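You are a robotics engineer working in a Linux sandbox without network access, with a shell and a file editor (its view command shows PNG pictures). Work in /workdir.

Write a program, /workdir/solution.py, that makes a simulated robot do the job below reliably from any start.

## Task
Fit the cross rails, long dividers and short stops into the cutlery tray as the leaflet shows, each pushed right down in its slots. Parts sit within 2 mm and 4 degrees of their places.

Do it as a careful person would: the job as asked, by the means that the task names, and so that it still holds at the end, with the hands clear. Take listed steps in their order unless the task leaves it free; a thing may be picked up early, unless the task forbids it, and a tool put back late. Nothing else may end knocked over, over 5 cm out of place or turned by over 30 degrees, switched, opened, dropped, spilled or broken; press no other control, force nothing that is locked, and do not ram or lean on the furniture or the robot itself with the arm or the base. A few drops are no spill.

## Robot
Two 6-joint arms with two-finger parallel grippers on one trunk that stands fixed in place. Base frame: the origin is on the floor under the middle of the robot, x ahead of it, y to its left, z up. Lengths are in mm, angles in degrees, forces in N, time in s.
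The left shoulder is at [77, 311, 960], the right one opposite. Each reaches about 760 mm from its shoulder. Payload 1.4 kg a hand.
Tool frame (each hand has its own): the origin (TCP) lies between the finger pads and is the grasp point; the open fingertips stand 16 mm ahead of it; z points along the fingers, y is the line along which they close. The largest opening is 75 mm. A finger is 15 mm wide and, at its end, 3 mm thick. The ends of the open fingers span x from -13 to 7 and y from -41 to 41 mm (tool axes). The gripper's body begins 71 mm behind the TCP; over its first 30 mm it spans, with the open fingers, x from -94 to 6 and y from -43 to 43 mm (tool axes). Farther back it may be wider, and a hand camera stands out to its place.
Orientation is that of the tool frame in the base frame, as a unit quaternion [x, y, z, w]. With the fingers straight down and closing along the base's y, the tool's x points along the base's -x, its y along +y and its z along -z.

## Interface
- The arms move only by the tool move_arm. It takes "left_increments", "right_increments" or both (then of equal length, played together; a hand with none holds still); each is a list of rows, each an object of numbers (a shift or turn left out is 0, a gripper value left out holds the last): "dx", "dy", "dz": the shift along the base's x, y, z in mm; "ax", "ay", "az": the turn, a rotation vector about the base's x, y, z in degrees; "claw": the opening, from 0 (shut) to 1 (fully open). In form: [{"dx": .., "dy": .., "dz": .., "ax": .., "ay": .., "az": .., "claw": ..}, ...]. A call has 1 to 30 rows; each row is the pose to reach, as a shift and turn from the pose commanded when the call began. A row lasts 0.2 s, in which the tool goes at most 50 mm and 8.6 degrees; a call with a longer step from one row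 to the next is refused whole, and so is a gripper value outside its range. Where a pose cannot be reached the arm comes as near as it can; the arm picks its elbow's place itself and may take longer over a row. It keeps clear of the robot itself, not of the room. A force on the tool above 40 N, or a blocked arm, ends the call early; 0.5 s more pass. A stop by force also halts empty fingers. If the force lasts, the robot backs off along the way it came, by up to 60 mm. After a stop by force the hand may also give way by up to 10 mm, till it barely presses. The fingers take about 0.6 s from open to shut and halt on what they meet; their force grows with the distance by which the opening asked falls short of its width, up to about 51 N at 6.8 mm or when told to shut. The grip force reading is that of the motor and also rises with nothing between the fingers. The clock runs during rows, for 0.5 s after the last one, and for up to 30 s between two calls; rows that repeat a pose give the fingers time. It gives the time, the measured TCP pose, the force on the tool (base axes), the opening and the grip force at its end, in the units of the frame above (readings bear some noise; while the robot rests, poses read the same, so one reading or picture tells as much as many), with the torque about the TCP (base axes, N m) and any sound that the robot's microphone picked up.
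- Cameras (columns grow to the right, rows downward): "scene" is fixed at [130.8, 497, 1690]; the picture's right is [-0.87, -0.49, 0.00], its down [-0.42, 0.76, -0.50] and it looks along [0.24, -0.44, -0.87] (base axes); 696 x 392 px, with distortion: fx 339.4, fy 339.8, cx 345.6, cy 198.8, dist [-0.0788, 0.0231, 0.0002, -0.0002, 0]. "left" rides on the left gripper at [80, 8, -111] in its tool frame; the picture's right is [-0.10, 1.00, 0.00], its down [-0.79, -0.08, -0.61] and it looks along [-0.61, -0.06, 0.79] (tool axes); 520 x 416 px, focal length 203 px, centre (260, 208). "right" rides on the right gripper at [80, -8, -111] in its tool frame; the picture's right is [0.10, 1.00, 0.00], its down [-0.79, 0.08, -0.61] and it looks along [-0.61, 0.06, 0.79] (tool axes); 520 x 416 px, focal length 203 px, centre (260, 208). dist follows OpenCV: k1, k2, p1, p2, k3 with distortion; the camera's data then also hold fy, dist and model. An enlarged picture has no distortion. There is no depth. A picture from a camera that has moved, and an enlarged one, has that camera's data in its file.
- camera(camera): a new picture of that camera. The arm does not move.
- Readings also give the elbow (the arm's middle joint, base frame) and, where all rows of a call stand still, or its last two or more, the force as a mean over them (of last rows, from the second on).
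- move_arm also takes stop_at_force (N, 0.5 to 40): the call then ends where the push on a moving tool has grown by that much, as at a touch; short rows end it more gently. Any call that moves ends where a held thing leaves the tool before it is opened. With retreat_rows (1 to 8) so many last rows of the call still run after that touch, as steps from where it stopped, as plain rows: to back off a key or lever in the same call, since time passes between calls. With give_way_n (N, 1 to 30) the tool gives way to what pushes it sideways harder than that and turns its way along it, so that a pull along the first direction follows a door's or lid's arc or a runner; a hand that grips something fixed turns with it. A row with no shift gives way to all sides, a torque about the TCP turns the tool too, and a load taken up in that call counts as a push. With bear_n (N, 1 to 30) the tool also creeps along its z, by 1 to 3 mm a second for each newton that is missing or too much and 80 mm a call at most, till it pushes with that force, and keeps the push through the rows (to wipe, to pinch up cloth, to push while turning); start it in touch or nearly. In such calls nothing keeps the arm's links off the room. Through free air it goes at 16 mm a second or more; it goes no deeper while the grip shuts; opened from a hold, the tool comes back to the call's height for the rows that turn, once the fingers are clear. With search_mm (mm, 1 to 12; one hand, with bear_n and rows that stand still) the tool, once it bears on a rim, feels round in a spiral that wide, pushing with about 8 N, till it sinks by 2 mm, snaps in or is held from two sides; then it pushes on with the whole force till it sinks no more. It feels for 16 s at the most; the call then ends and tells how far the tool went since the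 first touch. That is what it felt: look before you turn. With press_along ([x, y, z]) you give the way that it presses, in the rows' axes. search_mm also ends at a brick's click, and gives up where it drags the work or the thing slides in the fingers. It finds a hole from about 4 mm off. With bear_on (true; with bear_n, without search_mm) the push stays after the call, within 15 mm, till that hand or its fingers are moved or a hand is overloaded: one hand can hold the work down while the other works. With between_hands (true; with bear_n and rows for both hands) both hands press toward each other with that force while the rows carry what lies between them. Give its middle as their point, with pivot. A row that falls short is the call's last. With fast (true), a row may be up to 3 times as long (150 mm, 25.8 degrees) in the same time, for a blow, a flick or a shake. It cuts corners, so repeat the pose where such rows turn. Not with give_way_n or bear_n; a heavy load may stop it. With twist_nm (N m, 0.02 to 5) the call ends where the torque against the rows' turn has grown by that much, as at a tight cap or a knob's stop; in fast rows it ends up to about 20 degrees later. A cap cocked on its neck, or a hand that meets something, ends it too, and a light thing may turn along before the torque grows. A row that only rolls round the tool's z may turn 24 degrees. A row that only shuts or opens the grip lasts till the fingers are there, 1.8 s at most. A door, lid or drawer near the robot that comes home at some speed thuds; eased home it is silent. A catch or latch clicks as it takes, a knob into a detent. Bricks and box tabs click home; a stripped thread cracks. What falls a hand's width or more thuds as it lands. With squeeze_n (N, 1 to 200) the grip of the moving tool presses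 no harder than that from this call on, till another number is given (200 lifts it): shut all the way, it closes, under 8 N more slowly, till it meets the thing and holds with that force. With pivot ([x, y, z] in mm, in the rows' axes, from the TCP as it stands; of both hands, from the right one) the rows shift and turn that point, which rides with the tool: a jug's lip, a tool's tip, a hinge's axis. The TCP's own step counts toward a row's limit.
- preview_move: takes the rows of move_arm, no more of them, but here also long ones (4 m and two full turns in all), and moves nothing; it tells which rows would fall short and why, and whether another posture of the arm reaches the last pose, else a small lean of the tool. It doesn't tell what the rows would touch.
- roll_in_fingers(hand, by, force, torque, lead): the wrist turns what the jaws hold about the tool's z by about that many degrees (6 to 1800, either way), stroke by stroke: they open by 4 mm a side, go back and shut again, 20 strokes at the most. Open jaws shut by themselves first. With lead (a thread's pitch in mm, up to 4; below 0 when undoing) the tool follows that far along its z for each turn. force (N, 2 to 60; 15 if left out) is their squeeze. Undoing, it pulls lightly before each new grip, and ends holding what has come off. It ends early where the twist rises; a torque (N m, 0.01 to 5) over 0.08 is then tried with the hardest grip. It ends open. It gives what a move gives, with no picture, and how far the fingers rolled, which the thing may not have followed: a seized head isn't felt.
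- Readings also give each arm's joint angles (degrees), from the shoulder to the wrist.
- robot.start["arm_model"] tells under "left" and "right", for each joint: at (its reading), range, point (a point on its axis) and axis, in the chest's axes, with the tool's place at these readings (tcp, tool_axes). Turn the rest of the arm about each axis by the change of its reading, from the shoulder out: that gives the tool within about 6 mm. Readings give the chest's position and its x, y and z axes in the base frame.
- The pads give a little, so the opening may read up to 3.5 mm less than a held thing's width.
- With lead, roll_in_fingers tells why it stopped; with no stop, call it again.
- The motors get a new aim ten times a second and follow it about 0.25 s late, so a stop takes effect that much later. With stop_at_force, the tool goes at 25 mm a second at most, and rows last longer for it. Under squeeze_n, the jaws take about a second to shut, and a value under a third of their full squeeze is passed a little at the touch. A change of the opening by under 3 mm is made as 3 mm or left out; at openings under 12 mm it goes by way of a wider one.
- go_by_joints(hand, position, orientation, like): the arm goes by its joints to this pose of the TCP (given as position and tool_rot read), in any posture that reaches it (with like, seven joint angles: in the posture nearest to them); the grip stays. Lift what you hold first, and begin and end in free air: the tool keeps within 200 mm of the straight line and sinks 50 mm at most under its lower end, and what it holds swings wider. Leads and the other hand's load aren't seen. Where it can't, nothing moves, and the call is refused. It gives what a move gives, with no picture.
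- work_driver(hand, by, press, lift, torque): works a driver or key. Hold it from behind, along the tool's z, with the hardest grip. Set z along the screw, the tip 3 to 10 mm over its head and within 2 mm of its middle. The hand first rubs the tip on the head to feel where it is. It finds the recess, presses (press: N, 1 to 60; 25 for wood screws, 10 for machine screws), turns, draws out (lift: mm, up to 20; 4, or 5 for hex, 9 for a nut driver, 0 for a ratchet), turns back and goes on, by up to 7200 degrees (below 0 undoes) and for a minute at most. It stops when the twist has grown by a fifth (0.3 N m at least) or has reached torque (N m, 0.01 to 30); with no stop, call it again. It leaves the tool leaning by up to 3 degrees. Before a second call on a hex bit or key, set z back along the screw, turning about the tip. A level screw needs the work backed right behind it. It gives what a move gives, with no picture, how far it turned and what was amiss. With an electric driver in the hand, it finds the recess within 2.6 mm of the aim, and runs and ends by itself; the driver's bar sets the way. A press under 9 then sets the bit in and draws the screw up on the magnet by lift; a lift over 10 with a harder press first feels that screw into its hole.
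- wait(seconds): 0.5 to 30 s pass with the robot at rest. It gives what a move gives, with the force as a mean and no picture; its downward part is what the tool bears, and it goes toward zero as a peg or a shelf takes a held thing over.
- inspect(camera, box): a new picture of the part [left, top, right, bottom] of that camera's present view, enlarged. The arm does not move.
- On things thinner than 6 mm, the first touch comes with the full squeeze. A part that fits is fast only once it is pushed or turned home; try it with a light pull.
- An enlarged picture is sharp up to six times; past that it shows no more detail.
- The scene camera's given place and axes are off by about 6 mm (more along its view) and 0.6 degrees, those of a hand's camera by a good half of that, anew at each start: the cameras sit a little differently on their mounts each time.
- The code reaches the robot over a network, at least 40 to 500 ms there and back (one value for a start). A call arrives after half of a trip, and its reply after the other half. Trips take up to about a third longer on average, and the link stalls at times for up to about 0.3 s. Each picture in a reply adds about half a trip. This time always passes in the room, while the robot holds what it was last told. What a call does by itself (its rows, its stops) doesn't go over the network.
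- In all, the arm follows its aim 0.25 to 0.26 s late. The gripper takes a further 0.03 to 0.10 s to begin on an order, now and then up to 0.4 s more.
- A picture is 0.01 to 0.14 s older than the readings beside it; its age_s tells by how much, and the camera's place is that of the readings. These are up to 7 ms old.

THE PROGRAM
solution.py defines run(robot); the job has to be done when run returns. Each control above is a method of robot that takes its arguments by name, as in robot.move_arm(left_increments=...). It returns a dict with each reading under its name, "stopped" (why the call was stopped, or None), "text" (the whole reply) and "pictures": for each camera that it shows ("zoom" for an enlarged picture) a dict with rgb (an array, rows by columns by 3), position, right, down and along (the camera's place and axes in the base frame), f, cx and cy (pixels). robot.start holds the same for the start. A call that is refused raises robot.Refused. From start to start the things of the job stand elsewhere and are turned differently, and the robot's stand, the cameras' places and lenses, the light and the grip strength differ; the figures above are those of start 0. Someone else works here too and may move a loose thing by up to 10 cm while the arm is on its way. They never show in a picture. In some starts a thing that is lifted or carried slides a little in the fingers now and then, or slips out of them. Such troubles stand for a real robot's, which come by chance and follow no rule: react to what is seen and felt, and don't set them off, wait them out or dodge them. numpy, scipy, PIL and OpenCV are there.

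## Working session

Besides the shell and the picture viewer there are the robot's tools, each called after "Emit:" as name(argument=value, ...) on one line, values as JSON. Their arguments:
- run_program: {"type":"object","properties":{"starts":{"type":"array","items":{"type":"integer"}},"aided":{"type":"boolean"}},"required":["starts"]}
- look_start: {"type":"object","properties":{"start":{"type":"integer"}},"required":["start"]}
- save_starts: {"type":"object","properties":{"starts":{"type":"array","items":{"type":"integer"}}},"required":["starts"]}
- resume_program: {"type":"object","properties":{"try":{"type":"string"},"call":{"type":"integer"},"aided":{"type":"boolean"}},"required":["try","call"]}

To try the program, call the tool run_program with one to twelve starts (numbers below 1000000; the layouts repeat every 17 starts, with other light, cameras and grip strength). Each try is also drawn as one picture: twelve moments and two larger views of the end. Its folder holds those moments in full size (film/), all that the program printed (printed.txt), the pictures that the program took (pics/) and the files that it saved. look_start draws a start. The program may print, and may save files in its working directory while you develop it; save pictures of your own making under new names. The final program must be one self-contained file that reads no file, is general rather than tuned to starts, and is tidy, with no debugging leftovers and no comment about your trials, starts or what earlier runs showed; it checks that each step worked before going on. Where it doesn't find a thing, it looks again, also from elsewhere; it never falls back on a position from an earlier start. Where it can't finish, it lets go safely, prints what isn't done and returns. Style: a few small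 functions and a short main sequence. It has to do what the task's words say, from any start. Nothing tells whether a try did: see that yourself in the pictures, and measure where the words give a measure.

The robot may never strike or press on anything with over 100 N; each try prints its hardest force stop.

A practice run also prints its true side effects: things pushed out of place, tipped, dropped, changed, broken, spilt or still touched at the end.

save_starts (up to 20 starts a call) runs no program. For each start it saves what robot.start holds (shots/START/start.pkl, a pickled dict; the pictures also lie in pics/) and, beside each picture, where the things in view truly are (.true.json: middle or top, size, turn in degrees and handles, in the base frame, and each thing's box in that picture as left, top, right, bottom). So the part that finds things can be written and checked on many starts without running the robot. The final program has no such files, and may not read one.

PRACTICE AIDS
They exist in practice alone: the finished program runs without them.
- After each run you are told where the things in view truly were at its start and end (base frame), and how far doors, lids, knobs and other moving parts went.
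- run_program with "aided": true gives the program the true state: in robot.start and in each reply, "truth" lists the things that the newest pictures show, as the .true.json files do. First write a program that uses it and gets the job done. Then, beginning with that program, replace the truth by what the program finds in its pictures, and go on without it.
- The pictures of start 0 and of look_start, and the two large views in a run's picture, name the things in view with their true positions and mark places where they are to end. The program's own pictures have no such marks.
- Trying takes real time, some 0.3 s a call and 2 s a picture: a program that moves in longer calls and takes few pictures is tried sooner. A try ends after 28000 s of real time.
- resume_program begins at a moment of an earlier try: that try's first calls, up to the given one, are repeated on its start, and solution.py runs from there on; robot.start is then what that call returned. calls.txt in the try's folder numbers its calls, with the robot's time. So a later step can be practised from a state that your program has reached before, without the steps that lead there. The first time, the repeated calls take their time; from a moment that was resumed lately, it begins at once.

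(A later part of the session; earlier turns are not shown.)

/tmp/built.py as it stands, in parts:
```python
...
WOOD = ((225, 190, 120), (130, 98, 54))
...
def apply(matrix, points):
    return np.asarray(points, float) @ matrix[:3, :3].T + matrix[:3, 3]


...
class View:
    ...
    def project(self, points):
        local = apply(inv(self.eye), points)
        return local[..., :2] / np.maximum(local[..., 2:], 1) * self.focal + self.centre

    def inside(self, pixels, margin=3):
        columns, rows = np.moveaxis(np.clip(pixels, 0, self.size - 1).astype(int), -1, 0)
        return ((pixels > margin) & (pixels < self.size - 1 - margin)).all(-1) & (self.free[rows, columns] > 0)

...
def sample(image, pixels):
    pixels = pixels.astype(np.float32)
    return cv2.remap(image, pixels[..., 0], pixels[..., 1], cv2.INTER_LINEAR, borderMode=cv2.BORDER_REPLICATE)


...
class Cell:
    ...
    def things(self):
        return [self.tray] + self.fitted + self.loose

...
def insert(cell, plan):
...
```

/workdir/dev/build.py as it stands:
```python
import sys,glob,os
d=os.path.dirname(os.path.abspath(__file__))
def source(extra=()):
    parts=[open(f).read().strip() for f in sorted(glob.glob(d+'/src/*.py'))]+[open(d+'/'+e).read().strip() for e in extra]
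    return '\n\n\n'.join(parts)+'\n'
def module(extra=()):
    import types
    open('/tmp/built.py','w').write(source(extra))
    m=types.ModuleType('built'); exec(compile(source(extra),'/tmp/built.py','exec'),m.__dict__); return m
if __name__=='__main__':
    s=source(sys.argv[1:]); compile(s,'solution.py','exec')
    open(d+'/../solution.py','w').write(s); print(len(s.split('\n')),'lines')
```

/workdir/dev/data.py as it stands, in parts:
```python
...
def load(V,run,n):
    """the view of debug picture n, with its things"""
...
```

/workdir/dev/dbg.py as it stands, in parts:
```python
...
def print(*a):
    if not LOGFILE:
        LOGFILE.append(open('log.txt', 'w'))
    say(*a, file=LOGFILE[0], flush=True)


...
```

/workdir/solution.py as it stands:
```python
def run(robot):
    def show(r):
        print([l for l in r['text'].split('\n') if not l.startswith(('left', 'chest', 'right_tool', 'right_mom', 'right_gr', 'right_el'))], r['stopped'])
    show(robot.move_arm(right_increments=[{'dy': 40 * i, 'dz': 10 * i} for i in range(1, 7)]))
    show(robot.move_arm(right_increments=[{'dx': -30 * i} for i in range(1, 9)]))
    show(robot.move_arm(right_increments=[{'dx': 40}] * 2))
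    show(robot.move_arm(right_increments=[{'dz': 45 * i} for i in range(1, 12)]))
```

```bash
cd /workdir/dev; cat src/e_plan.py src/f_skills.py
```

```text
SEATS = ([(RAIL, pose((x, 0, 6), (0, 0, 90))) for x in RAIL_X]
         + [(DIVIDER, pose((0, y, 6))) for y in DIVIDER_Y]
         + [(STOP, pose((x, y, 6), (0, 0, 90))) for x, y in ((95, 77.25), (50, 25.75), (95, -25.75), (50, -77.25))])
FACE_GRIPS = {RAIL: (-22, 15), DIVIDER: (-40, 22), STOP: (0, 18)}
EAR_GRIP = 4
HALF_TURN = pose(turn=(0, 0, 180))

# A grip's pose is the tool's in the part's frame; short is how far above its seat it has to let the part go.
Grip = namedtuple('Grip', 'pose width short cost')
Plan = namedtuple('Plan', 'cost arm seat grip part take opening', defaults=(None,) * 6)


def clearance(points, things):
    """The least distance from the points to the things and the table; below 0 inside."""
    least = points[:, 2].min() - TABLE_Z
    for thing in things:
        local = apply(inv(thing.pose), points)
        local = local[(np.abs(local - (0, 0, thing.shape.size[2] / 2)) < thing.shape.size / 2 + 25).all(1)][:, None]
        if len(local):
            beyond = np.maximum(thing.shape.boxes[:, 0] - local, local - thing.shape.boxes[:, 1])
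            least = min(least, (np.linalg.norm(beyond.clip(0), axis=2) + beyond.max(2).clip(None, 0)).min())
    return least


def grips(shape):
    """The ways to hold a part near its top: by its faces, or a stop by its ears where the arm has to reach far."""
    along, depth = FACE_GRIPS[shape]
    for lean, flip in product(range(0, 50, 5), (np.eye(4), HALF_TURN)):
        centring = depth * (np.tan(np.radians(lean)) - np.tan(np.radians(42 - lean))) / 2
        faces = hand_pose((along + centring, 0, shape.size[2] - depth), 0, lean) @ pose((0, 0, -16))
        yield Grip(flip @ faces, shape.size[1], 0, lean / 8)
        if shape is STOP:
            ears = hand_pose((0, 0, shape.size[2] - EAR_GRIP), 90, lean) @ pose((-3.5, 0, -15.5))
            yield Grip(flip @ ears, shape.size[0], EAR_GRIP, 6 + lean / 8)


def strain(arm, tools, bend):
    """How awkward these poses are for the arm, which is at its best with the elbow bent and the wrist off its stops."""
    cost, joints = 0, arm.zero
    for tool in tools:
        joints, miss = arm.solve(tool, joints)
        if miss > 0.5:
            return np.inf
        room = np.minimum(joints - arm.limits[:, 0], arm.limits[:, 1] - joints)
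        cost = max(cost, max(0, bend - joints[2]) ** 2 / 50 + ((12 - room[3:]).clip(0) ** 2).sum() / 10)
    return cost


def crowding(tool, opening, things):
    free = clearance(apply(tool, np.vstack(hand_lumps(opening))), things)
    return max(0, 5 - free) ** 2 / 2


def faces_outward(arm, tool):
    return tool[:2, 0] @ unit(tool[:2, 3] - arm.pivots[0, :2]) < 0.3


def seat_plans(cell, shape, seat):
    """The ways to hold a part while it goes into this seat, best first."""
    plans = []
    for arm, grip in product(cell.arms, grips(shape)):
        tool = raised(cell.tray.pose @ seat @ grip.pose, 2 * grip.short)
        if faces_outward(arm, tool):
            cost = grip.cost + strain(arm, [tool, raised(tool, 60)], 70) + crowding(tool, grip.width + 14, cell.things)
            plans.append(Plan(cost, arm, seat, grip))
    return sorted(plans, key=lambda plan: plan.cost)


def best_plan(cell, part, plans):
    """The best of these ways by which the part can also be taken from where it stands."""
    best = Plan(1000)
    others = [thing for thing in cell.things if thing is not part]
    flips = (np.eye(4),) if part.shape is DIVIDER else (np.eye(4), HALF_TURN)
    for plan, flip in product(plans, flips):
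        take = flip @ plan.grip.pose
        tool, cost = part.pose @ take, plan.cost
        if cost < best.cost and faces_outward(plan.arm, tool):
            cost += strain(plan.arm, [tool, raised(tool, 45)], 50)
            if cost < best.cost:
                openings = [min(FULL_OPENING, plan.grip.width + room) for room in (22, 14, 8)]
                penalty, opening = min((crowding(tool, opening, others) + 1.8 * i, opening) for i, opening in enumerate(openings))
                if cost + penalty < best.cost:
                    best = plan._replace(cost=cost + penalty, part=part, take=take, opening=opening)
    return best


def match_parts(cell, shape, seats):
    """Plans for as many of these seats as there are parts, with the least cost in all."""
    parts = [part for part in cell.loose if part.shape is shape]
    ways = [seat_plans(cell, shape, seat) for seat in seats]
    plans = [[best_plan(cell, part, way) for part in parts] for way in ways]
    return [plans[i][j] for i, j in zip(*linear_sum_assignment([[plan.cost for plan in row] for row in plans]))]


def needed_pull(cell):
    """How far the tray has to come toward the robot for the arm on the stops' side to reach their seats."""
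    stops = np.mean([part.pose[:2, 3] for part in cell.loose if part.shape is STOP], 0)
    shoulder = min((arm.pivots[0, :2] for arm in cell.arms), key=lambda point: np.linalg.norm(point - stops))
    seats = np.array([seat[:3, 3] for shape, seat in SEATS if shape is STOP])
    for pull in range(0, 125, 25):
        if np.linalg.norm(apply(cell.tray.pose, seats - (pull, 0, 0))[:, :2] - shoulder, axis=1).max() < 570:
            break
    return pull
RIM, EAR_LEDGE = 50, 12


def pick(cell, plan):
    """Take the part and lift it clear; False if it is not where it was or not in the fingers."""
    arm, part = plan.arm, plan.part
    cell.make_room(arm, [raised(part.pose @ plan.take, 60), raised(cell.tray.pose @ plan.seat @ plan.grip.pose, 70)])
    cell.travel(arm, raised(part.pose @ plan.take, 70), FULL_OPENING)
    view = arm.picture()
    cell.place_eye(arm, view, 2)
    if cell.see_part(part, [view], part.pose, (3, 3, 2, 0.3, 0.3, 1), (12, 9, 0, 0, 0, 2), (2, 1.5, 1, 1, 1, 1)) < 0.4:
        return False
    depth = plan.grip.short or FACE_GRIPS[part.shape][1]
    arm.move(raised(part.pose @ plan.take, depth + 14), speed=100, opening=plan.opening, pause=2)
    if cell.see_part(part, [arm.picture()], part.pose, (2, 3, 1.5, 0.3, 0.3, 1), (4, 3, 0, 0, 0, 0), (2, 1.5, 1, 1, 1, 1)) < 0.4:
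        return False
    arm.move(part.pose @ plan.take, speed=60)
    arm.settle(part.pose @ plan.take)
    arm.grip(0)
    debug('shut', miss=twist(inv(arm.tool) @ part.pose @ plan.take), w=arm.opening)
    arm.held, arm.hold = part, inv(arm.tool) @ part.pose @ plan.take @ inv(plan.grip.pose)
    arm.move(raised(arm.tool, 20), speed=50)
    return True


def offset(cell, plan):
    """Where the part is from its seat: lengthwise, and across and up at its two ends."""
    seen = inv(cell.tray.pose @ plan.seat) @ plan.part.pose
    ends = apply(seen, np.outer((-1, 1), (plan.part.shape.size[0] / 2, 0, 0)))
    return seen[0, 3], ends[:, 1], ends[:, 2]


def both_views(cell, plan, doubt):
    far, own = cell.observe(cell.other(plan.arm), plan.part), plan.arm.picture()
    cell.place_eye(plan.arm, own, doubt)
    return [view for view in (own, far) if view]


def watch(cell, plan, doubt=1):
    """Look at the held part and the tray with both hands' cameras. The part can slide and swivel between the pads."""
    arm, part = plan.arm, plan.part
    slip = twist(arm.hold @ plan.grip.pose) * (1, 0, 1, 0, 1, 0)
    arm.hold = pose(slip[:3], slip[3:]) @ inv(plan.grip.pose)
    views = both_views(cell, plan, doubt)
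    part.pose = arm.tool @ arm.hold
    swivel = np.degrees(2 / np.linalg.norm(apply(arm.hold, part.shape.points)[:, ::2], axis=1).max())
    reach = 0 if part.shape is STOP and offset(cell, plan)[2].max() < RIM - 5 else 4 + 4 * doubt
    cell.see_part(part, views, arm.tool, (0.5 * doubt, 0.5, 0.5 * doubt, 0.25, 0.25 * doubt, 0.25),
                  (reach, 0, reach, 0, swivel * reach / 2, 0), (2, 1, 2, 1, swivel, 1), 0.15)
    arm.hold = inv(arm.tool) @ part.pose
    along, across, heights = offset(cell, plan)
    debug('state', x=along, y=across, h=heights, F=arm.force, slip=twist(arm.hold @ plan.grip.pose), err=true_error(cell, plan))
    return along, across, heights


def work(cell, plan, place, push, shake=(0, 0, 0), rows=28):
    """Aim the part at a place near its seat and push it, shaking it lengthwise, across and round the upright.

    place, push (force and moment about the middle of the part's foot) and shake are in the seat's frame."""
    arm = plan.arm
    debug('work', offset=twist(place), push=push, shake=shake)
    place = cell.tray.pose @ plan.seat @ place
    tool = place @ inv(arm.hold)
    aims = []
    for phase in np.linspace(0, 2 * np.pi, rows if any(shake) else 1):
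        along, across, turn = np.sin(phase * np.array((2, 1, 3))) * shake
        force, moment = np.add(push, (along, across, 0, 0, 0, turn)).reshape(2, 3) @ place[:3, :3].T
        aims.append(arm.aim_for(tool, np.r_[force, moment + np.cross(place[:3, 3] - tool[:3, 3], force)]))
    arm.play(arm.line(arm.aim, aims[0], 40) + aims[1:] + aims[-1:])


def set_down(cell, plan, ledge, shift=0):
    """Line the part up just over a ledge at this height above its seat, and lower it there."""
    arm = plan.arm
    for _ in range(3):
        tool = cell.tray.pose @ plan.seat @ pose((shift, 0, ledge + 5)) @ inv(arm.hold)
        arm.move(tool, speed=60)
        arm.settle(tool)
        along, across, heights = watch(cell, plan, 2)
        if abs(along - shift) < 1 and np.abs(across).max() < 1 and np.ptp(heights) < 2.5:
            break
    arm.play(arm.line(arm.aim, nudged(arm.aim, (0, 0, ledge - 0.5 - heights.mean(), 0, 0, 0)), 30))


def enter_grooves(cell, plan):
    """Get a long part's near end into its groove, push it home lengthwise, then find the far groove."""
    length, near = plan.part.shape.size[0], np.sign(plan.grip.pose[0, 0])
    set_down(cell, plan, RIM, -1.5 * near)
    work(cell, plan, pose((-1.5 * near, 0, RIM)), (0, 0, -3, 0, 0.3 * length * near, 0))
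    for turn in range(6):
        along, across, heights = watch(cell, plan)
        if heights.max() < RIM - 3:
            return True
        if abs(along) > 4 or np.abs(across).max() > 5:
            return False
        force = 1.0 + 0.3 * turn
        if heights.min() > RIM - 2.5:
            work(cell, plan, pose((-1.5 * near, 0, RIM)), (0, 0, -4, 0, 0.4 * length * near, 0), (0, force, 0))
        else:
            low = (-1, 1)[heights.argmin()]
            dip = pose((0, 0, RIM - 3), (0, low * np.degrees(6 / length), 0))
            work(cell, plan, dip, (1.5 * low, 0, -4, 0, 0, 0), (0, force, force * length))
    return False


def pass_ledge(cell, plan, ledge, shake):
    set_down(cell, plan, ledge)
    work(cell, plan, pose((0, 0, ledge)), (0, 0, -2.5, 0, 0, 0))
    for turn in range(5):
        along, across, heights = watch(cell, plan)
        if heights.mean() < ledge - 2.5:
            return True
        if abs(along) > 4:
            return False
        work(cell, plan, pose((0, 0, ledge)), (0, 0, -3, 0, 0, 0), np.array(shake) * (1 + turn / 4))
    return False


def enter_lane(cell, plan):
    """Get a stop's body between the lane's walls and then its ears into their notches."""
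    return pass_ledge(cell, plan, RIM, (1.2, 0, 0)) and pass_ledge(cell, plan, EAR_LEDGE, (0, 1.5, 120))


def sink(cell, plan):
    """Lower the part in its slots, shaking it where it catches."""
    height, stuck = offset(cell, plan)[2].mean(), 0
    while stuck < 5:
        if stuck:
            force = 1.0 + 0.4 * stuck
            work(cell, plan, pose((0, 0, height)), (0, 0, -4, 0, 0, 0), (force, force, 100 * force))
        else:
            work(cell, plan, pose((0, 0, max(0, height - 24))), (0, 0, -3, 0, 0, 0))
        before, height = height, watch(cell, plan)[2].mean()
        if height < 2.5:
            work(cell, plan, np.eye(4), (0, 0, -8, 0, 0, 0))
            return True
        stuck = stuck + 1 if before - height < (4 if stuck else min(before, 24) - 5) else 0
    return False


def insert(cell, plan):
    arm = plan.arm
    cell.travel(arm, cell.tray.pose @ raised(plan.seat, RIM + 22) @ inv(arm.hold))
    cell.stand_by(cell.other(arm), plan.part)
    watch(cell, plan, 4)
    for _ in range(3):
        if (enter_lane if plan.part.shape is STOP else enter_grooves)(cell, plan) and (plan.grip.short or sink(cell, plan)):
            return True
        arm.move(arm.tool, raised(arm.tool, RIM + 15 - offset(cell, plan)[2].min()), speed=60)
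        watch(cell, plan, 3)
    return False


def let_go(arm, opening):
    arm.held = None
    arm.play(arm.line(arm.aim, arm.aim_for(arm.tool), 60))
    arm.grip(opening)
    arm.move(raised(arm.tool, 55), speed=100, pause=2)


def is_home(cell, plan):
    """Whether both cameras see the part right down in its slots."""
    part, tilt = plan.part, np.degrees(3 / plan.part.shape.size[0])
    views = both_views(cell, plan, 3)
    part.pose = cell.tray.pose @ plan.seat
    share = cell.see_part(part, views, part.pose, (0.3, 0.3, 1, 0.3, tilt / 3, 0.2), (0, 0, 24, 0, 4 * tilt, 0), (1, 1, 1.5, 1, tilt, 1))
    along, across, heights = offset(cell, plan)
    debug('state', x=along, y=across, h=heights, home=share, err=true_error(cell, plan))
    return share > 0.5 and heights.max() < 1.5


def press(cell, plan):
    """Push the part down with the shut fingertips."""
    arm, part = plan.arm, plan.part
    tool = cell.tray.pose @ plan.seat @ plan.grip.pose
    top = apply(cell.tray.pose @ plan.seat, (0, 0, part.shape.size[2]))
    tool = pose(top - apply(tool, (3.5, 0, 15.5))) @ tool
    over = raised(tool, max(0, offset(cell, plan)[2].max()) + 8)
    arm.move(raised(over, 25), opening=0, pause=4)
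    arm.move(over, speed=60)
    arm.settle(over)
    aims = arm.line(arm.aim, arm.aim_for(tool), 30)
    arm.play(aims + arm.line(aims[-1], arm.aim_for(tool, np.array((0, 0, -7, 0, 0, 0))), 40))
    arm.move(tool, raised(tool, 45), speed=100)
    arm.grip(FULL_OPENING)


def slide_tray(cell, distance):
    """Take the tray by its near wall and slide it along its length."""
    walls = [(arm, hand_pose((-145, 30 * arm.sign, 38), -90 * arm.sign, 10) @ pose((0, 0, -16))) for arm in cell.arms]
    arm, wall = min(walls, key=lambda pair: strain(pair[0], [cell.tray.pose @ pair[1]], 90))
    cell.make_room(arm, [raised(cell.tray.pose @ wall, 60)] * 2)
    for height, opening in ((70, FULL_OPENING), (30, 34)):
        cell.travel(arm, raised(cell.tray.pose @ wall, height), opening)
        cell.place_eye(arm, arm.picture(), 3)
    arm.move(cell.tray.pose @ wall, speed=60)
    arm.settle(cell.tray.pose @ wall)
    arm.grip(0)
    before = arm.tool
    debug('tray held', w=arm.opening, miss=gap(before, cell.tray.pose @ wall))
    arm.move(cell.tray.pose @ pose((distance, 0, -1)) @ wall, speed=50)
    arm.settle(cell.tray.pose @ pose((distance, 0, -1)) @ wall, 3, 2)
    cell.move_tray(level(arm.tool @ inv(before) @ cell.tray.pose, TABLE_Z) @ inv(cell.tray.pose))
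    let_go(arm, 34)
    cell.place_eye(arm, arm.picture(), 3)
    debug('tray slid', tray=twist(cell.tray.pose))
```

```bash
cd /workdir/dev; cat dbg.py exp3.py; cat /tmp/t1.py; cat sim.py; cat data.py st.py
```

```text
import pickle
np.set_printoptions(precision=1, suppress=True, linewidth=220)
COUNT = [0]
LOGFILE = []
say = print


def print(*a):
    if not LOGFILE:
        LOGFILE.append(open('log.txt', 'w'))
    say(*a, file=LOGFILE[0], flush=True)


LOG = []
DUMP = {}


def overlay(view, movers, things, scale=1.5):
    im = cv2.resize(view.rgb.astype(np.uint8)[:, :, ::-1], None, fx=scale, fy=scale, interpolation=cv2.INTER_CUBIC)
    _, pts, nor, st, _ = visible_edges(view, movers, things)
    if len(pts) == 0:
        return im
    px = view.project(pts)
    g_, w = find_edges(view, px, nor, st, 2)
    for p, g, c in zip(px, g_, w):
        q = ((p + 0.5) * scale - 0.5) * 16
        cv2.circle(im, (int(q[0]), int(q[1])), 16, (0, 255, 0) if abs(g) < 1.2 and c > .1 else (255, 0, 255), -1, cv2.LINE_AA, 4)
    return im


def debug(tag, view=None, movers=None, things=None, **values):
    name = ''
    if view is not None:
        COUNT[0] += 1
        name = 'd%03d_%s.jpg' % (COUNT[0], tag)
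        cv2.imwrite(name, overlay(view, movers, things))
        DUMP[COUNT[0]] = dict(call=view.call, eye=view.eye, free=np.packbits(view.free), movers=[things.index(m) for m in movers if m in things],
                              things=[(t.shape.name, t.pose) for t in things])
    print('[%d]' % CALLS[0], name or tag, *['%s=%s' % (k, np.round(v, 2) if not isinstance(v, str) else v) for k, v in values.items()])


CALLS = [0]


class Logged:
    def __init__(self, robot):
        self._robot, self.start, self.Refused, self.last = robot, robot.start, robot.Refused, robot.start
        self.truth = robot.start.get('truth')

    def __getattr__(self, name):
        def call(**kw):
            CALLS[0] += 1
            reply = getattr(self._robot, name)(**kw)
            self.truth = reply.get('truth') or self.truth
            if 'time' in reply:
                self.last = reply
                extra = [l for l in reply['text'].split('\n') if l and not l.startswith(('left', 'right', 'time', 'chest', 'truth'))]
                if extra or reply['stopped']:
                    print('[%d] NOTE' % CALLS[0], reply['stopped'], extra)
            return reply
        return call


_play = Arm.play


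def logged_play(self, aims, opening=None, **kw):
    before = (self.aim, self.reading)
    ok = _play(self, aims, opening, **kw)
    LOG.append((CALLS[0], self.side, before, np.array(aims), self.reading, self.joints, self.force, self.opening))
    return ok


Arm.play = logged_play


def truth_things(th):
    S = {'cutlery tray': (TRAY, 90), 'cross rail': (RAIL, 0), 'long divider': (DIVIDER, 90), 'short stop': (STOP, 0)}
    th = th['things'] if isinstance(th, dict) else th
    return [Thing(S[t['name']][0], pose((t['centre'][0], t['centre'][1], t['foot_top_z'][0]), (0, 0, t['yaw'] + S[t['name']][1]))) for t in th if t['name'] in S]


_view = View.__init__


def view_init(self, picture, eye):
    _view(self, picture, eye)
    self.call = CALLS[0]


View.__init__ = view_init


ROBOT = []


def true_error(cell, plan):
    '''Estimated minus true middle of the part, in the seat's frame.'''
    th = ROBOT[0].truth if ROBOT else None
    if not th:
        return 0
    th = th['things'] if isinstance(th, dict) else th
    part = plan.part
    middle = apply(part.pose, (0, 0, part.shape.size[2] / 2))
    trays = [t for t in truth_things(th) if t.shape is TRAY]
    same = [t for t in th if t['name'] == part.shape.name]
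    if not trays or not same:
        return 0
    true = min(same, key=lambda t: np.linalg.norm(t['centre'] - middle))
    tray = trays[0].pose
    if tray[:3, 0] @ cell.tray.pose[:3, 0] < 0:
        tray = tray @ pose(turn=(0, 0, 180))
    return np.r_[apply(inv(cell.tray.pose @ plan.seat), middle) - apply(inv(tray @ plan.seat), true['centre']), true['tilt']]


def guarded(main):
    def run(robot):
        robot = Logged(robot)
        ROBOT.append(robot)
        try:
            main(robot)
        finally:
            pickle.dump(LOG, open('log.pkl', 'wb'))
            pickle.dump(DUMP, open('dump.pkl', 'wb'))
    return run
@guarded
def run(robot):
    cell = Cell(robot)
    things = truth_things(robot.truth)
    cell.tray = [t for t in things if t.shape is TRAY][0]
    cell.loose = [t for t in things if t.shape is not TRAY]
    shots = []
    for arm in cell.arms:
        cell.park(arm)
    shots.append(('scene', robot.inspect(camera='scene', box=[0, 0, 696, 392])['pictures']['zoom'], [arm.lumps() for arm in cell.arms]))
    scene = robot.start['pictures']['scene']
    wide = View(scene, frame_of(scene['position'], [scene[key] for key in ('right', 'down', 'along')]))
    u, v = wide.project(cell.middle)
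    shots.append(('zoom', robot.inspect(camera='scene', box=[int(u - 160), max(0, int(v - 110)), int(u + 160), int(v + 110)])['pictures']['zoom'], None))
    for arm in cell.arms:
        view = arm.picture()
        shots.append((arm.side, {**arm.lens, 'rgb': view.rgb.astype(np.uint8)}, view.eye, view.free))
    def refresh():
        for t in truth_things(robot.truth):
            if t.shape is not TRAY and min(np.linalg.norm(t.pose[:3, 3] - p.pose[:3, 3]) for p in cell.things) > 10 and np.abs(apply(inv(cell.tray.pose), t.pose[:3, 3])[1]) > 100:
                print('truth adds', t.shape.name, twist(t.pose))
                cell.loose.append(t)
    for arm in cell.arms:
        cell.calibrate(arm)
        refresh()
        cell.park(arm)
    pickle.dump((shots, [(t.shape.name, t.pose) for t in cell.things]), open('shots.pkl', 'wb'))
    pull = 0
    for shape in (RAIL, DIVIDER, STOP):
        if shape is STOP:
            pull = needed_pull(cell)
            if pull:
                slide_tray(cell, -pull)
                print('truth tray', [twist(t.pose) for t in truth_things(robot.truth) if t.shape is TRAY])
        seats = [seat for kind, seat in SEATS if kind is shape]
        for plan in match_parts(cell, shape, seats):
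            arm = plan.arm
            if arm is None:
                say('no plan'); continue
            print('=====', shape.name, arm.side, 'cost %.1f' % plan.cost, plan.seat[:2, 3], 'width', plan.grip.width, 'lean %.0f' % np.degrees(np.arccos(-plan.grip.pose[2, 2])), plan.opening)
            if not pick(cell, plan):
                say('pick failed', CALLS, shape.name); cell.loose.remove(plan.part); continue
            ok = insert(cell, plan)
            print('RESULT', ok)
            if not ok:
                say('insert failed', CALLS, shape.name, arm.opening)
                return
            let_go(arm, plan.grip.width + 16)
            if not is_home(cell, plan) or plan.grip.short:
                press(cell, plan)
                say('HOME', is_home(cell, plan))
            cell.loose.remove(plan.part); cell.fitted.append(plan.part); plan.part.pose = cell.tray.pose @ plan.seat
    if pull:
        slide_tray(cell, pull)
    for arm in cell.arms:
        cell.park(arm)
import sys; sys.path.insert(0,'/workdir/dev')
import build,data,pickle,numpy as np,cv2,json
V=build.module(['dbg.py'])
run='/workdir/runs/013_start4'
print(data.pics(run)[:8]); print(open(data.pics(run)[5][:-4]+'.json').read()[:400])
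X,Y=np.meshgrid(np.arange(100,850,3.),np.arange(-750,750,3.))
def likeness(view,pts,colours):
    px=view.project(pts); c=V.sample(np.log(view.rgb+15),px)
    out=0
    for col in colours:
        d=c-np.log(np.add(col,15)); m=d.mean(-1,keepdims=True)
        out=np.maximum(out,np.exp(-((d-m)**2).sum(-1)/0.15**2-m[...,0]**2/0.5**2))
    return out,view.inside(px)
rows=[]
for s in (4,14,6,13):
    run='/workdir/runs/013_start%d'%s
    views=[data.load(V,run,n)[0] for n in range(1,9)]
    row=[]
    for sh in (V.RAIL,V.DIVIDER,V.STOP):
        m=1
        for h,cols in ((1,sh.colours[:1]),(0.6,sh.colours)):
            pts=np.stack([X,Y,np.full(X.shape,744+h*sh.size[2])],-1)
            l,w=map(np.array,zip(*[likeness(v,pts,cols) for v in views]))
            m=m*(l*w).sum(0)/(w.sum(0)+0.5)
        row.append(np.clip(m**.5*300,0,255))
    rows.append(np.hstack(row))
cv2.imwrite('/tmp/m.png',np.vstack([np.hstack(rows[:2]),np.hstack(rows[2:])]))
"""Kinematic stand-in for the robot, to catch errors offline (pictures are rendered from the model)."""
import sys,pickle,numpy as np
sys.path.insert(0,'/workdir/dev')
from scipy.spatial.transform import Rotation
import build,draw
class Fake:
    class Refused(Exception): pass
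    def __init__(s,V,i):
        s.V=V; s.start=pickle.load(open(f'/workdir/shots/{i}/start.pkl','rb'))
        import json
        th={}
        for c in ['scene','left','right']:
            for t in json.load(open(f'/workdir/shots/{i}/pics/000_{c}.true.json'))['things']: th[(t['name'],tuple(t['centre']))]=t
        s.start['truth']=list(th.values())
        s.things=draw.start_things(V,i)
        s.arms={k:V.Arm(s,k) for k in ('left','right')}
        s.state=dict(s.start); s.state['text']=''; s.state['stopped']=None
    def move_arm(s,**kw):
        V=s.V
        for k,a in s.arms.items():
            rows=kw.get(k+'_increments')
            if not rows: continue
            start=a.aim
            for r in rows:
                aim=V.nudged(start,np.array([r.get(n,0) for n in ('dx','dy','dz','ax','ay','az')]))
                a.joints,miss=a.inverse(aim,a.joints,a.limits)
                if 'claw' in r:
                    a.opening=r['claw']*75
                    if a.held and a.opening>12: a.held=None
                    if r['claw']==0:
                        t=min(s.things,key=lambda t:V.clearance(a.tool[None,:3,3]+(0,0,300),[V.Thing(t.shape,V.raised(t.pose,290))]))
                        a.held=t; a.hold=V.inv(a.tool)@t.pose; a.opening=t.shape.size[1]-0.8
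            a.aim=aim; a.correct(np.eye(4))
            t=a.tool; q=np.zeros(7); q[V.JOINTS]=a.joints
            s.state.update({k+'_position':t[:3,3].tolist(),k+'_tool_rot':Rotation.from_matrix(t[:3,:3]).as_quat().tolist(),k+'_joint angles':q.tolist(),k+'_gripper_width':a.opening})
        return dict(s.state)
    def render(s,side,f,cx,cy):
        V=s.V; a=s.arms[side]; eye=a.eye
        u,v=np.meshgrid(np.arange(0,520,2)+1,np.arange(0,416,2)+1)
        d=np.stack([(u-cx)/f,(v-cy)/f,np.ones(u.shape)],-1).reshape(-1,3)*300
        c=V.cast(eye[:3,3],V.apply(eye,d),s.things)[1].reshape(208,260,3)
        import cv2
        return dict(rgb=cv2.resize(c,(520,416),interpolation=cv2.INTER_LINEAR).astype(np.uint8),f=f,cx=cx,cy=cy)
    def camera(s,camera): return {'pictures':{camera:s.render(camera,203.3,260,208)}}
    def inspect(s,camera,box):
        if camera=='scene': return {'pictures':{'zoom':s.start['pictures']['scene']}}
        k=520/(box[2]-box[0]); return {'pictures':{'zoom':s.render(camera,203.3*k,(260-box[0])*k,(208-box[1])*k)}}
if __name__=='__main__':
    import os; os.makedirs('/tmp/sim',exist_ok=True); os.chdir('/tmp/sim')
    V=build.module(sys.argv[2:]); V.run(Fake(V,int(sys.argv[1])))
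import pickle,glob,json,re,numpy as np,cv2
def pics(run):
    return sorted(glob.glob(run+'/pics/*.png'))
def load(V,run,n):
    """the view of debug picture n, with its things"""
    D=load.cache.get(run) or load.cache.setdefault(run,pickle.load(open(run+'/dump.pkl','rb')))
    d=D[n]
    calls=[int(l.split()[0]) for l in open(run+'/calls.txt') if l.split()[-1] in('camera','inspect')]
    f=pics(run)[calls.index(d['call'])+len(pics(run))-len(calls)]
    j=json.load(open(f[:-4]+'.json'))
    rgb=cv2.imread(f)[:,:,::-1]
    v=V.View(dict(rgb=rgb,f=j['f'],cx=j['cx'],cy=j['cy']),d['eye'])
    v.free=np.unpackbits(d['free'])[:v.free.size].reshape(v.free.shape).copy()
    S={s.name:s for s in (V.TRAY,V.RAIL,V.DIVIDER,V.STOP)}
    things=[V.Thing(S[n],p) for n,p in d['things']]
    return v,things,[things[i] for i in d['movers']]
load.cache={}
import sys,re
# compact view of a run's states: st.py DIR [first part] [last part]
lines=open(sys.argv[1]+'/log.txt').read().split('\n')
a=int(sys.argv[2]) if len(sys.argv)>2 else 1; b=int(sys.argv[3]) if len(sys.argv)>3 else 99
k=0; share=''
for l in lines:
    l=re.sub(r' +',' ',l).replace('[ ','[').replace(' ]',']').replace('-0. ','0 ').replace('0. ','0 ')
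    if l.startswith('====='): k+=1
    if not a<=k<=b: continue
    if '_part.jpg' in l: share=l.split('share=')[1].split()[0]; continue
    if '_eye.jpg' in l:
        if float(l.split('share=')[1].split()[0])<0.7: print(l[:90])
        continue
    if ' state ' in l: print(l.replace(' state',''),'s='+share)
    elif ' work ' in l:
        v=re.findall(r'\[([^\]]*)\]',l)[1:]
        o=v[0].split(); p=v[1].split()
        print('    -> z',o[2],'push',p[0],p[1],p[2],'shake',v[2])
    else: print(l[:170])
```

```bash
cd /workdir; ls runs | tail -40; ls runs/014_start0 runs/014_start0/pics; cat dev/exp5.py dev/mont.py dev/plans.py dev/draw.py; python3 dev/mont.py /tmp/a.png 3 0.9 runs/014_start0/pics/*left*.png | tail -1
```

```text
002_start0
003_start13
004_start0
005_start5
006_start1
007_start2
008_start5
009_start5
010_start1
010_start5
011_start1
011_start13
011_start5
012_start0
012_start1
012_start5
013_start0
013_start13
013_start14
013_start16
013_start2
013_start4
013_start6
013_start7
014_start0
014_start1
014_start13
015_start0
runs/014_start0:
calls.txt
dump.pkl
film
film.png
log.pkl
log.txt
pics
printed.txt
shots.pkl
solution.py

runs/014_start0/pics:
000_left.json
000_left.png
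000_right.json
000_right.png
000_scene.json
000_scene.png
005_left.json
005_left.png
007_left.json
007_left.png
010_left.json
010_left.png
014_right.json
014_right.png
016_right.json
016_right.png
019_right.json
019_right.png
@guarded
def run(robot):
    cell = Cell(robot)
    shots = []
    for arm in cell.arms:
        cell.park(arm)
    for arm in cell.arms:
        for x, y, z, heading, lean in ((300, 250, 1060, -25, 15), (330, 80, 1080, -20, 10), (300, 300, 1060, 10, 15)):
            cell.travel(arm, hand_pose((x, y * arm.sign, z), heading * arm.sign, lean))
            view = arm.picture()
            print(arm.side, arm.joints, gap(arm.reading, arm.aim))
            shots.append((arm.side, {**arm.lens, 'rgb': view.rgb.astype(np.uint8)}, view.eye, view.free))
        cell.park(arm)
    pickle.dump(shots, open('shots.pkl', 'wb'))
    arm = cell.arms[1]
    if abs(robot.start['pictures']['scene']['position'][0] - 130.8) < 1:
        cell.travel(arm, hand_pose((250, -213, 900), 90, 10))
        r = robot.move_arm(right_increments=[{'dx': -20 * i} for i in range(1, 7)])
        say([l for l in r['text'].split('\n') if not l.startswith(('left_', 'chest', 'truth'))], r['stopped'], [k for k in r if not k.startswith(('left_', 'right_'))])
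        r = robot.move_arm(right_increments=[{'dx': 40}] * 2)
        say(r['right_position'])
        r = robot.preview_move(right_increments=[{'dx': -20 * i} for i in range(1, 7)])
        say(r)
import sys, cv2, numpy as np
def mont(files, out, cols=2, scale=1.0):
    ims=[cv2.imread(f) if isinstance(f,str) else f for f in files]
    ims=[cv2.resize(i,None,fx=scale,fy=scale,interpolation=cv2.INTER_CUBIC if scale>1 else cv2.INTER_AREA) if scale!=1 else i for i in ims]
    h=max(i.shape[0] for i in ims); w=max(i.shape[1] for i in ims)
    rows=(len(ims)+cols-1)//cols
    M=np.zeros((rows*h,cols*w,3),np.uint8)
    for k,i in enumerate(ims):
        M[k//cols*h:k//cols*h+i.shape[0],k%cols*w:k%cols*w+i.shape[1]]=i
    cv2.imwrite(out,M)
if __name__=='__main__':
    mont(sys.argv[4:],sys.argv[1],int(sys.argv[2]),float(sys.argv[3]))
import sys,time; sys.path.insert(0,'/workdir/dev')
import build,sim,numpy as np
V=build.module(['dbg.py'])
for i in map(int,sys.argv[1:]):
    r=sim.Fake(V,i); cell=V.Cell(r)
    cell.tray=[t for t in r.things if t.shape is V.TRAY][0]; cell.loose=[t for t in r.things if t.shape is not V.TRAY]
    print('start',i,cell.tray.pose[:2,3])
    for shape in (V.RAIL,V.DIVIDER,V.STOP):
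        t=time.time()
        for p in V.match_parts(cell,shape,[s for k,s in V.SEATS if k is shape]):
            if p.arm is None: print('  none'); continue
            q=[p.arm.solve(x,p.arm.zero)[0][2] for x in (p.part.pose@p.take,cell.tray.pose@p.seat@p.grip.pose)]
            print('  ',shape.name,p.arm.side,'cost %.1f'%p.cost,p.seat[:2,3],p.part.pose[:2,3],'w',p.grip.width,'lean %.0f'%np.degrees(np.arccos(-p.grip.pose[2,2])),'open',p.opening,'elbow',np.round(q))
            cell.loose.remove(p.part); p.part.pose=cell.tray.pose@p.seat; cell.fitted.append(p.part)
import cv2, numpy as np
def overlay(V,view,movers,things,scale=1.5):
    im=cv2.resize(view.rgb.astype(np.uint8)[:,:,::-1],None,fx=scale,fy=scale,interpolation=cv2.INTER_CUBIC)
    pts,nor,st=V.visible_edges(view,movers,things)
    if len(pts)==0: return im
    px=view.project(pts); gap,w=V.find_edges(view,px,nor,st,2)
    for p,g,c in zip(px,gap,w):
        q=((p+0.5)*scale-0.5)*16
        cv2.circle(im,(int(q[0]),int(q[1])),16,(0,255,0) if abs(g)<1.2 and c>.1 else (255,0,255),-1,cv2.LINE_AA,4)
    return im
def truth_things(V,th):
    S={'cutlery tray':(V.TRAY,90),'cross rail':(V.RAIL,0),'long divider':(V.DIVIDER,90),'short stop':(V.STOP,0)}
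    out=[]
    for t in th:
        if t['name'] in S:
            s,a=S[t['name']]
            out.append(V.Thing(s,V.pose((t['centre'][0],t['centre'][1],t['foot_top_z'][0]),(0,0,t['yaw']+a))))
    return out
def start_things(V,i):
    import json
    th={}
    for c in ['scene','left','right']:
        for t in json.load(open(f'/workdir/shots/{i%17}/pics/000_{c}.true.json'))['things']: th[(t['name'],tuple(t['centre']))]=t
    return truth_things(V,list(th.values()))
```

View /workdir/start0/pics/000_scene.png

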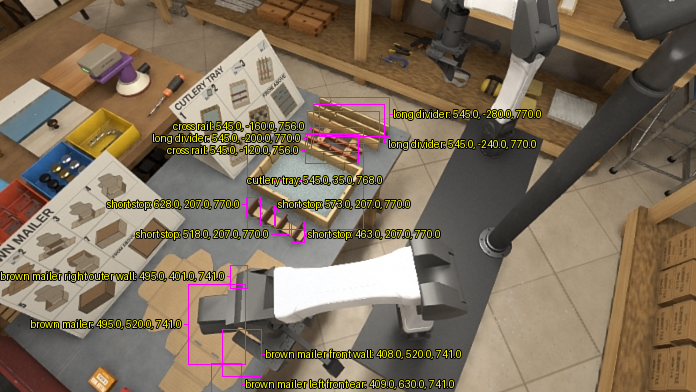

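```bash
cd /workdir; python3 dev/mont.py /tmp/a.png 4 0.75 runs/014_start{0,1,13}/pics/00[57]_left.png runs/014_start{0,1,13}/pics/01[46]_right.png | tail -1; ls runs/014_start1/pics runs/014_start13/pics
```

```text
runs/014_start1/pics:
000_left.json
000_left.png
000_right.json
000_right.png
000_scene.json
000_scene.png
005_left.json
005_left.png
008_left.json
008_left.png
011_left.json
011_left.png
015_right.json
015_right.png
017_right.json
017_right.png
020_right.json
020_right.png

runs/014_start13/pics:
000_left.json
000_left.png
000_right.json
000_right.png
000_scene.json
000_scene.png
005_left.json
005_left.png
007_left.json
007_left.png
010_left.json
010_left.png
014_right.json
014_right.png
016_right.json
016_right.png
019_right.json
019_right.png[ WARN:0@0.053] global loadsave.cpp:275 findDecoder imread_('runs/014_start1/pics/01[46]_right.png'): can't open/read file: check file path/integrity
Traceback (most recent call last):
  File "/workdir/dev/mont.py", line 12, in <module>
    mont(sys.argv[4:],sys.argv[1],int(sys.argv[2]),float(sys.argv[3]))
    ~~~~^^^^^^^^^^^^^^^^^^^^^^^^^^^^^^^^^^^^^^^^^^^^^^^^^^^^^^^^^^^^^^
  File "/workdir/dev/mont.py", line 4, in mont
    ims=[cv2.resize(i,None,fx=scale,fy=scale,interpolation=cv2.INTER_CUBIC if scale>1 else cv2.INTER_AREA) if scale!=1 else i for i in ims]
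         ~~~~~~~~~~^^^^^^^^^^^^^^^^^^^^^^^^^^^^^^^^^^^^^^^^^^^^^^^^^^^^^^^^^^^^^^^^^^^^^^^^^^^^^^^^^^^^^^^
cv2.error: OpenCV(4.12.0) /io/opencv/modules/imgproc/src/resize.cpp:4208: error: (-215:Assertion failed) !ssize.empty() in function 'resize'
```

View /tmp/a.png

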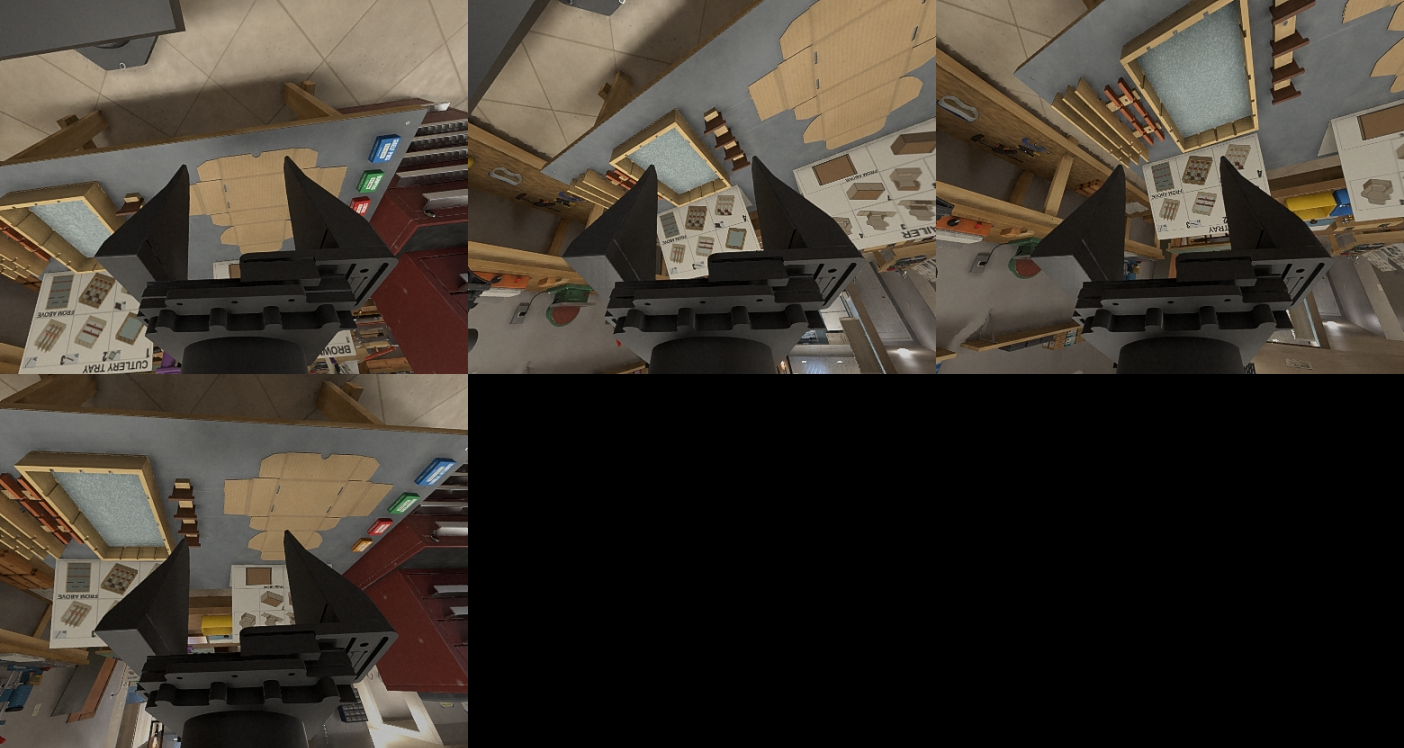

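```bash
cd /workdir/dev; cat > /tmp/t2.py <<'EOF'
import sys; sys.path.insert(0,'/workdir/dev')
import build,data,pickle,numpy as np,cv2,json,glob
V=build.module(['dbg.py'])
np.set_printoptions(precision=2,suppress=True,linewidth=200)
for run in sorted(glob.glob('/workdir/runs/01[23]_start*')):
    for n in (1,5):
        try: v,things,_=data.load(V,run,n)
        except Exception as e: print(run,e); continue
        tray=things[0]
        out=[]
        def col(pts,ref):
            px=v.project(pts); ok=v.inside(px)
            if ok.sum()<3: return np.zeros(3)
            c=np.median(V.sample(np.log(v.rgb+15),px[ok][None])[0],0)-np.log(np.add(ref,15))
            return np.r_[c.mean(),c[0]-c[1],c[2]-c[1]]
        out.append(col(V.apply(tray.pose,[(x,y,56) for x in range(-140,141,7) for y in (-106,106)]),V.WOOD[0]))
        out.append(col(V.apply(tray.pose,[(x,y,6) for x in range(-80,81,20) for y in (-40,0,40)]),V.FELT))
        for sh in (V.RAIL,V.DIVIDER,V.STOP):
            pts=np.vstack([V.apply(t.pose,[(x,0,sh.size[2]) for x in np.linspace(-.4,.4,9)*sh.size[0]]) for t in things if t.shape is sh])
            out.append(col(pts,sh.colours[0]))
        print(run[-11:],n,*out)
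EOF
python3 /tmp/t2.py
```

```text
/012_start0 1 [-0.09  0.01  0.05] [-0.33  0.02 -0.02] [-0.12 -0.05 -0.02] [-0.14 -0.01  0.1 ] [-0.06 -0.07 -0.04]
/012_start0 5 [0.02 0.01 0.07] [-0.22  0.02 -0.02] [-0.07 -0.04 -0.03] [0. 0. 0.] [ 0.17 -0.16  0.06]
/012_start1 1 [ 0.08 -0.08  0.08] [-0.18 -0.04 -0.04] [ 0.05 -0.2  -0.06] [-0.01 -0.06  0.11] [-0.12 -0.1  -0.09]
/012_start1 5 [ 0.17 -0.04  0.09] [ 0.1   0.03 -0.02] [ 0.14 -0.06 -0.01] [ 0.19 -0.07  0.09] [ 0.32 -0.08 -0.03]
/012_start5 1 [-0.07  0.01  0.05] [-0.23  0.03 -0.02] [-0.07 -0.05 -0.04] [ 0.02 -0.03  0.11] [-0.01 -0.07 -0.05]
/012_start5 5 [0.12 0.01 0.05] [-0.08  0.04 -0.03] [ 0.03 -0.02 -0.05] [0. 0. 0.] [ 0.3  -0.12 -0.01]
/013_start0 1 [-0.23  0.01  0.05] [-0.47 -0.01 -0.03] [-0.24 -0.07 -0.04] [-0.33 -0.01  0.09] [-0.18 -0.08 -0.03]
/013_start0 5 [0.04 0.01 0.06] [-0.21  0.03 -0.01] [-0.04 -0.03 -0.01] [0. 0. 0.] [ 0.18 -0.16  0.04]
013_start13 1 [-0.08  0.01  0.03] [-0.13  0.01 -0.06] [-0.06 -0.09  0.  ] [ 0.02 -0.03  0.09] [0. 0. 0.]
013_start13 5 [ 0.01  0.06 -0.04] [-0.25  0.06 -0.1 ] [-0.04  0.03 -0.15] [0.1  0.04 0.03] [ 0.05 -0.06 -0.07]
013_start14 1 [-0.03  0.03  0.01] [-0.29  0.03 -0.06] [-0.03 -0.04 -0.05] [-0.08  0.01  0.07] [-0.02 -0.05 -0.07]
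013_start14 5 [0.03 0.06 0.01] [-0.19  0.07 -0.08] [ 0.    0.02 -0.09] [0. 0. 0.] [ 0.18 -0.12 -0.03]
013_start16 1 [0.03 0.01 0.05] [-0.1   0.05 -0.06] [ 0.2  -0.2  -0.03] [ 0.11 -0.04  0.13] [ 0.09 -0.04 -0.08]
013_start16 5 [0.05 0.01 0.05] [-0.15  0.05 -0.07] [-0.12 -0.01 -0.03] [0. 0. 0.] [ 0.26 -0.09 -0.02]
/013_start2 1 [0.02 0.02 0.05] [-0.14  0.01 -0.01] [ 0.02 -0.05 -0.01] [-0.    0.01  0.08] [ 0.11 -0.08 -0.03]
/013_start2 5 [-0.03  0.    0.07] [-0.23  0.01 -0.03] [-0.09 -0.04 -0.02] [0. 0. 0.] [ 0.13 -0.12  0.01]
/013_start4 1 [ 0.19 -0.1   0.03] [-0.02  0.06 -0.08] [ 0.21 -0.07 -0.11] [ 0.06 -0.09  0.04] [ 0.25 -0.05 -0.11]
/013_start4 5 [ 0.2  -0.1   0.05] [-0.    0.04 -0.09] [ 0.17 -0.03 -0.11] [0. 0. 0.] [ 0.33 -0.12 -0.05]
/013_start6 1 [ 0.12 -0.    0.05] [-0.1   0.03 -0.04] [-0.1  -0.22 -0.05] [-0.23  0.03  0.03] [0. 0. 0.]
/013_start6 5 [0.1  0.02 0.05] [ 0.06  0.02 -0.03] [ 0.09 -0.07  0.02] [0.12 0.01 0.05] [ 0.3  -0.06 -0.04]
/013_start7 1 [ 0.09 -0.01  0.04] [-0.13  0.   -0.02] [ 0.09 -0.09 -0.03] [-0.   -0.03  0.1 ] [ 0.11 -0.09 -0.04]
/013_start7 5 [0.08 0.   0.07] [-0.15  0.02 -0.01] [ 0.04 -0.04 -0.03] [0. 0. 0.] [ 0.18 -0.14  0.03]
```

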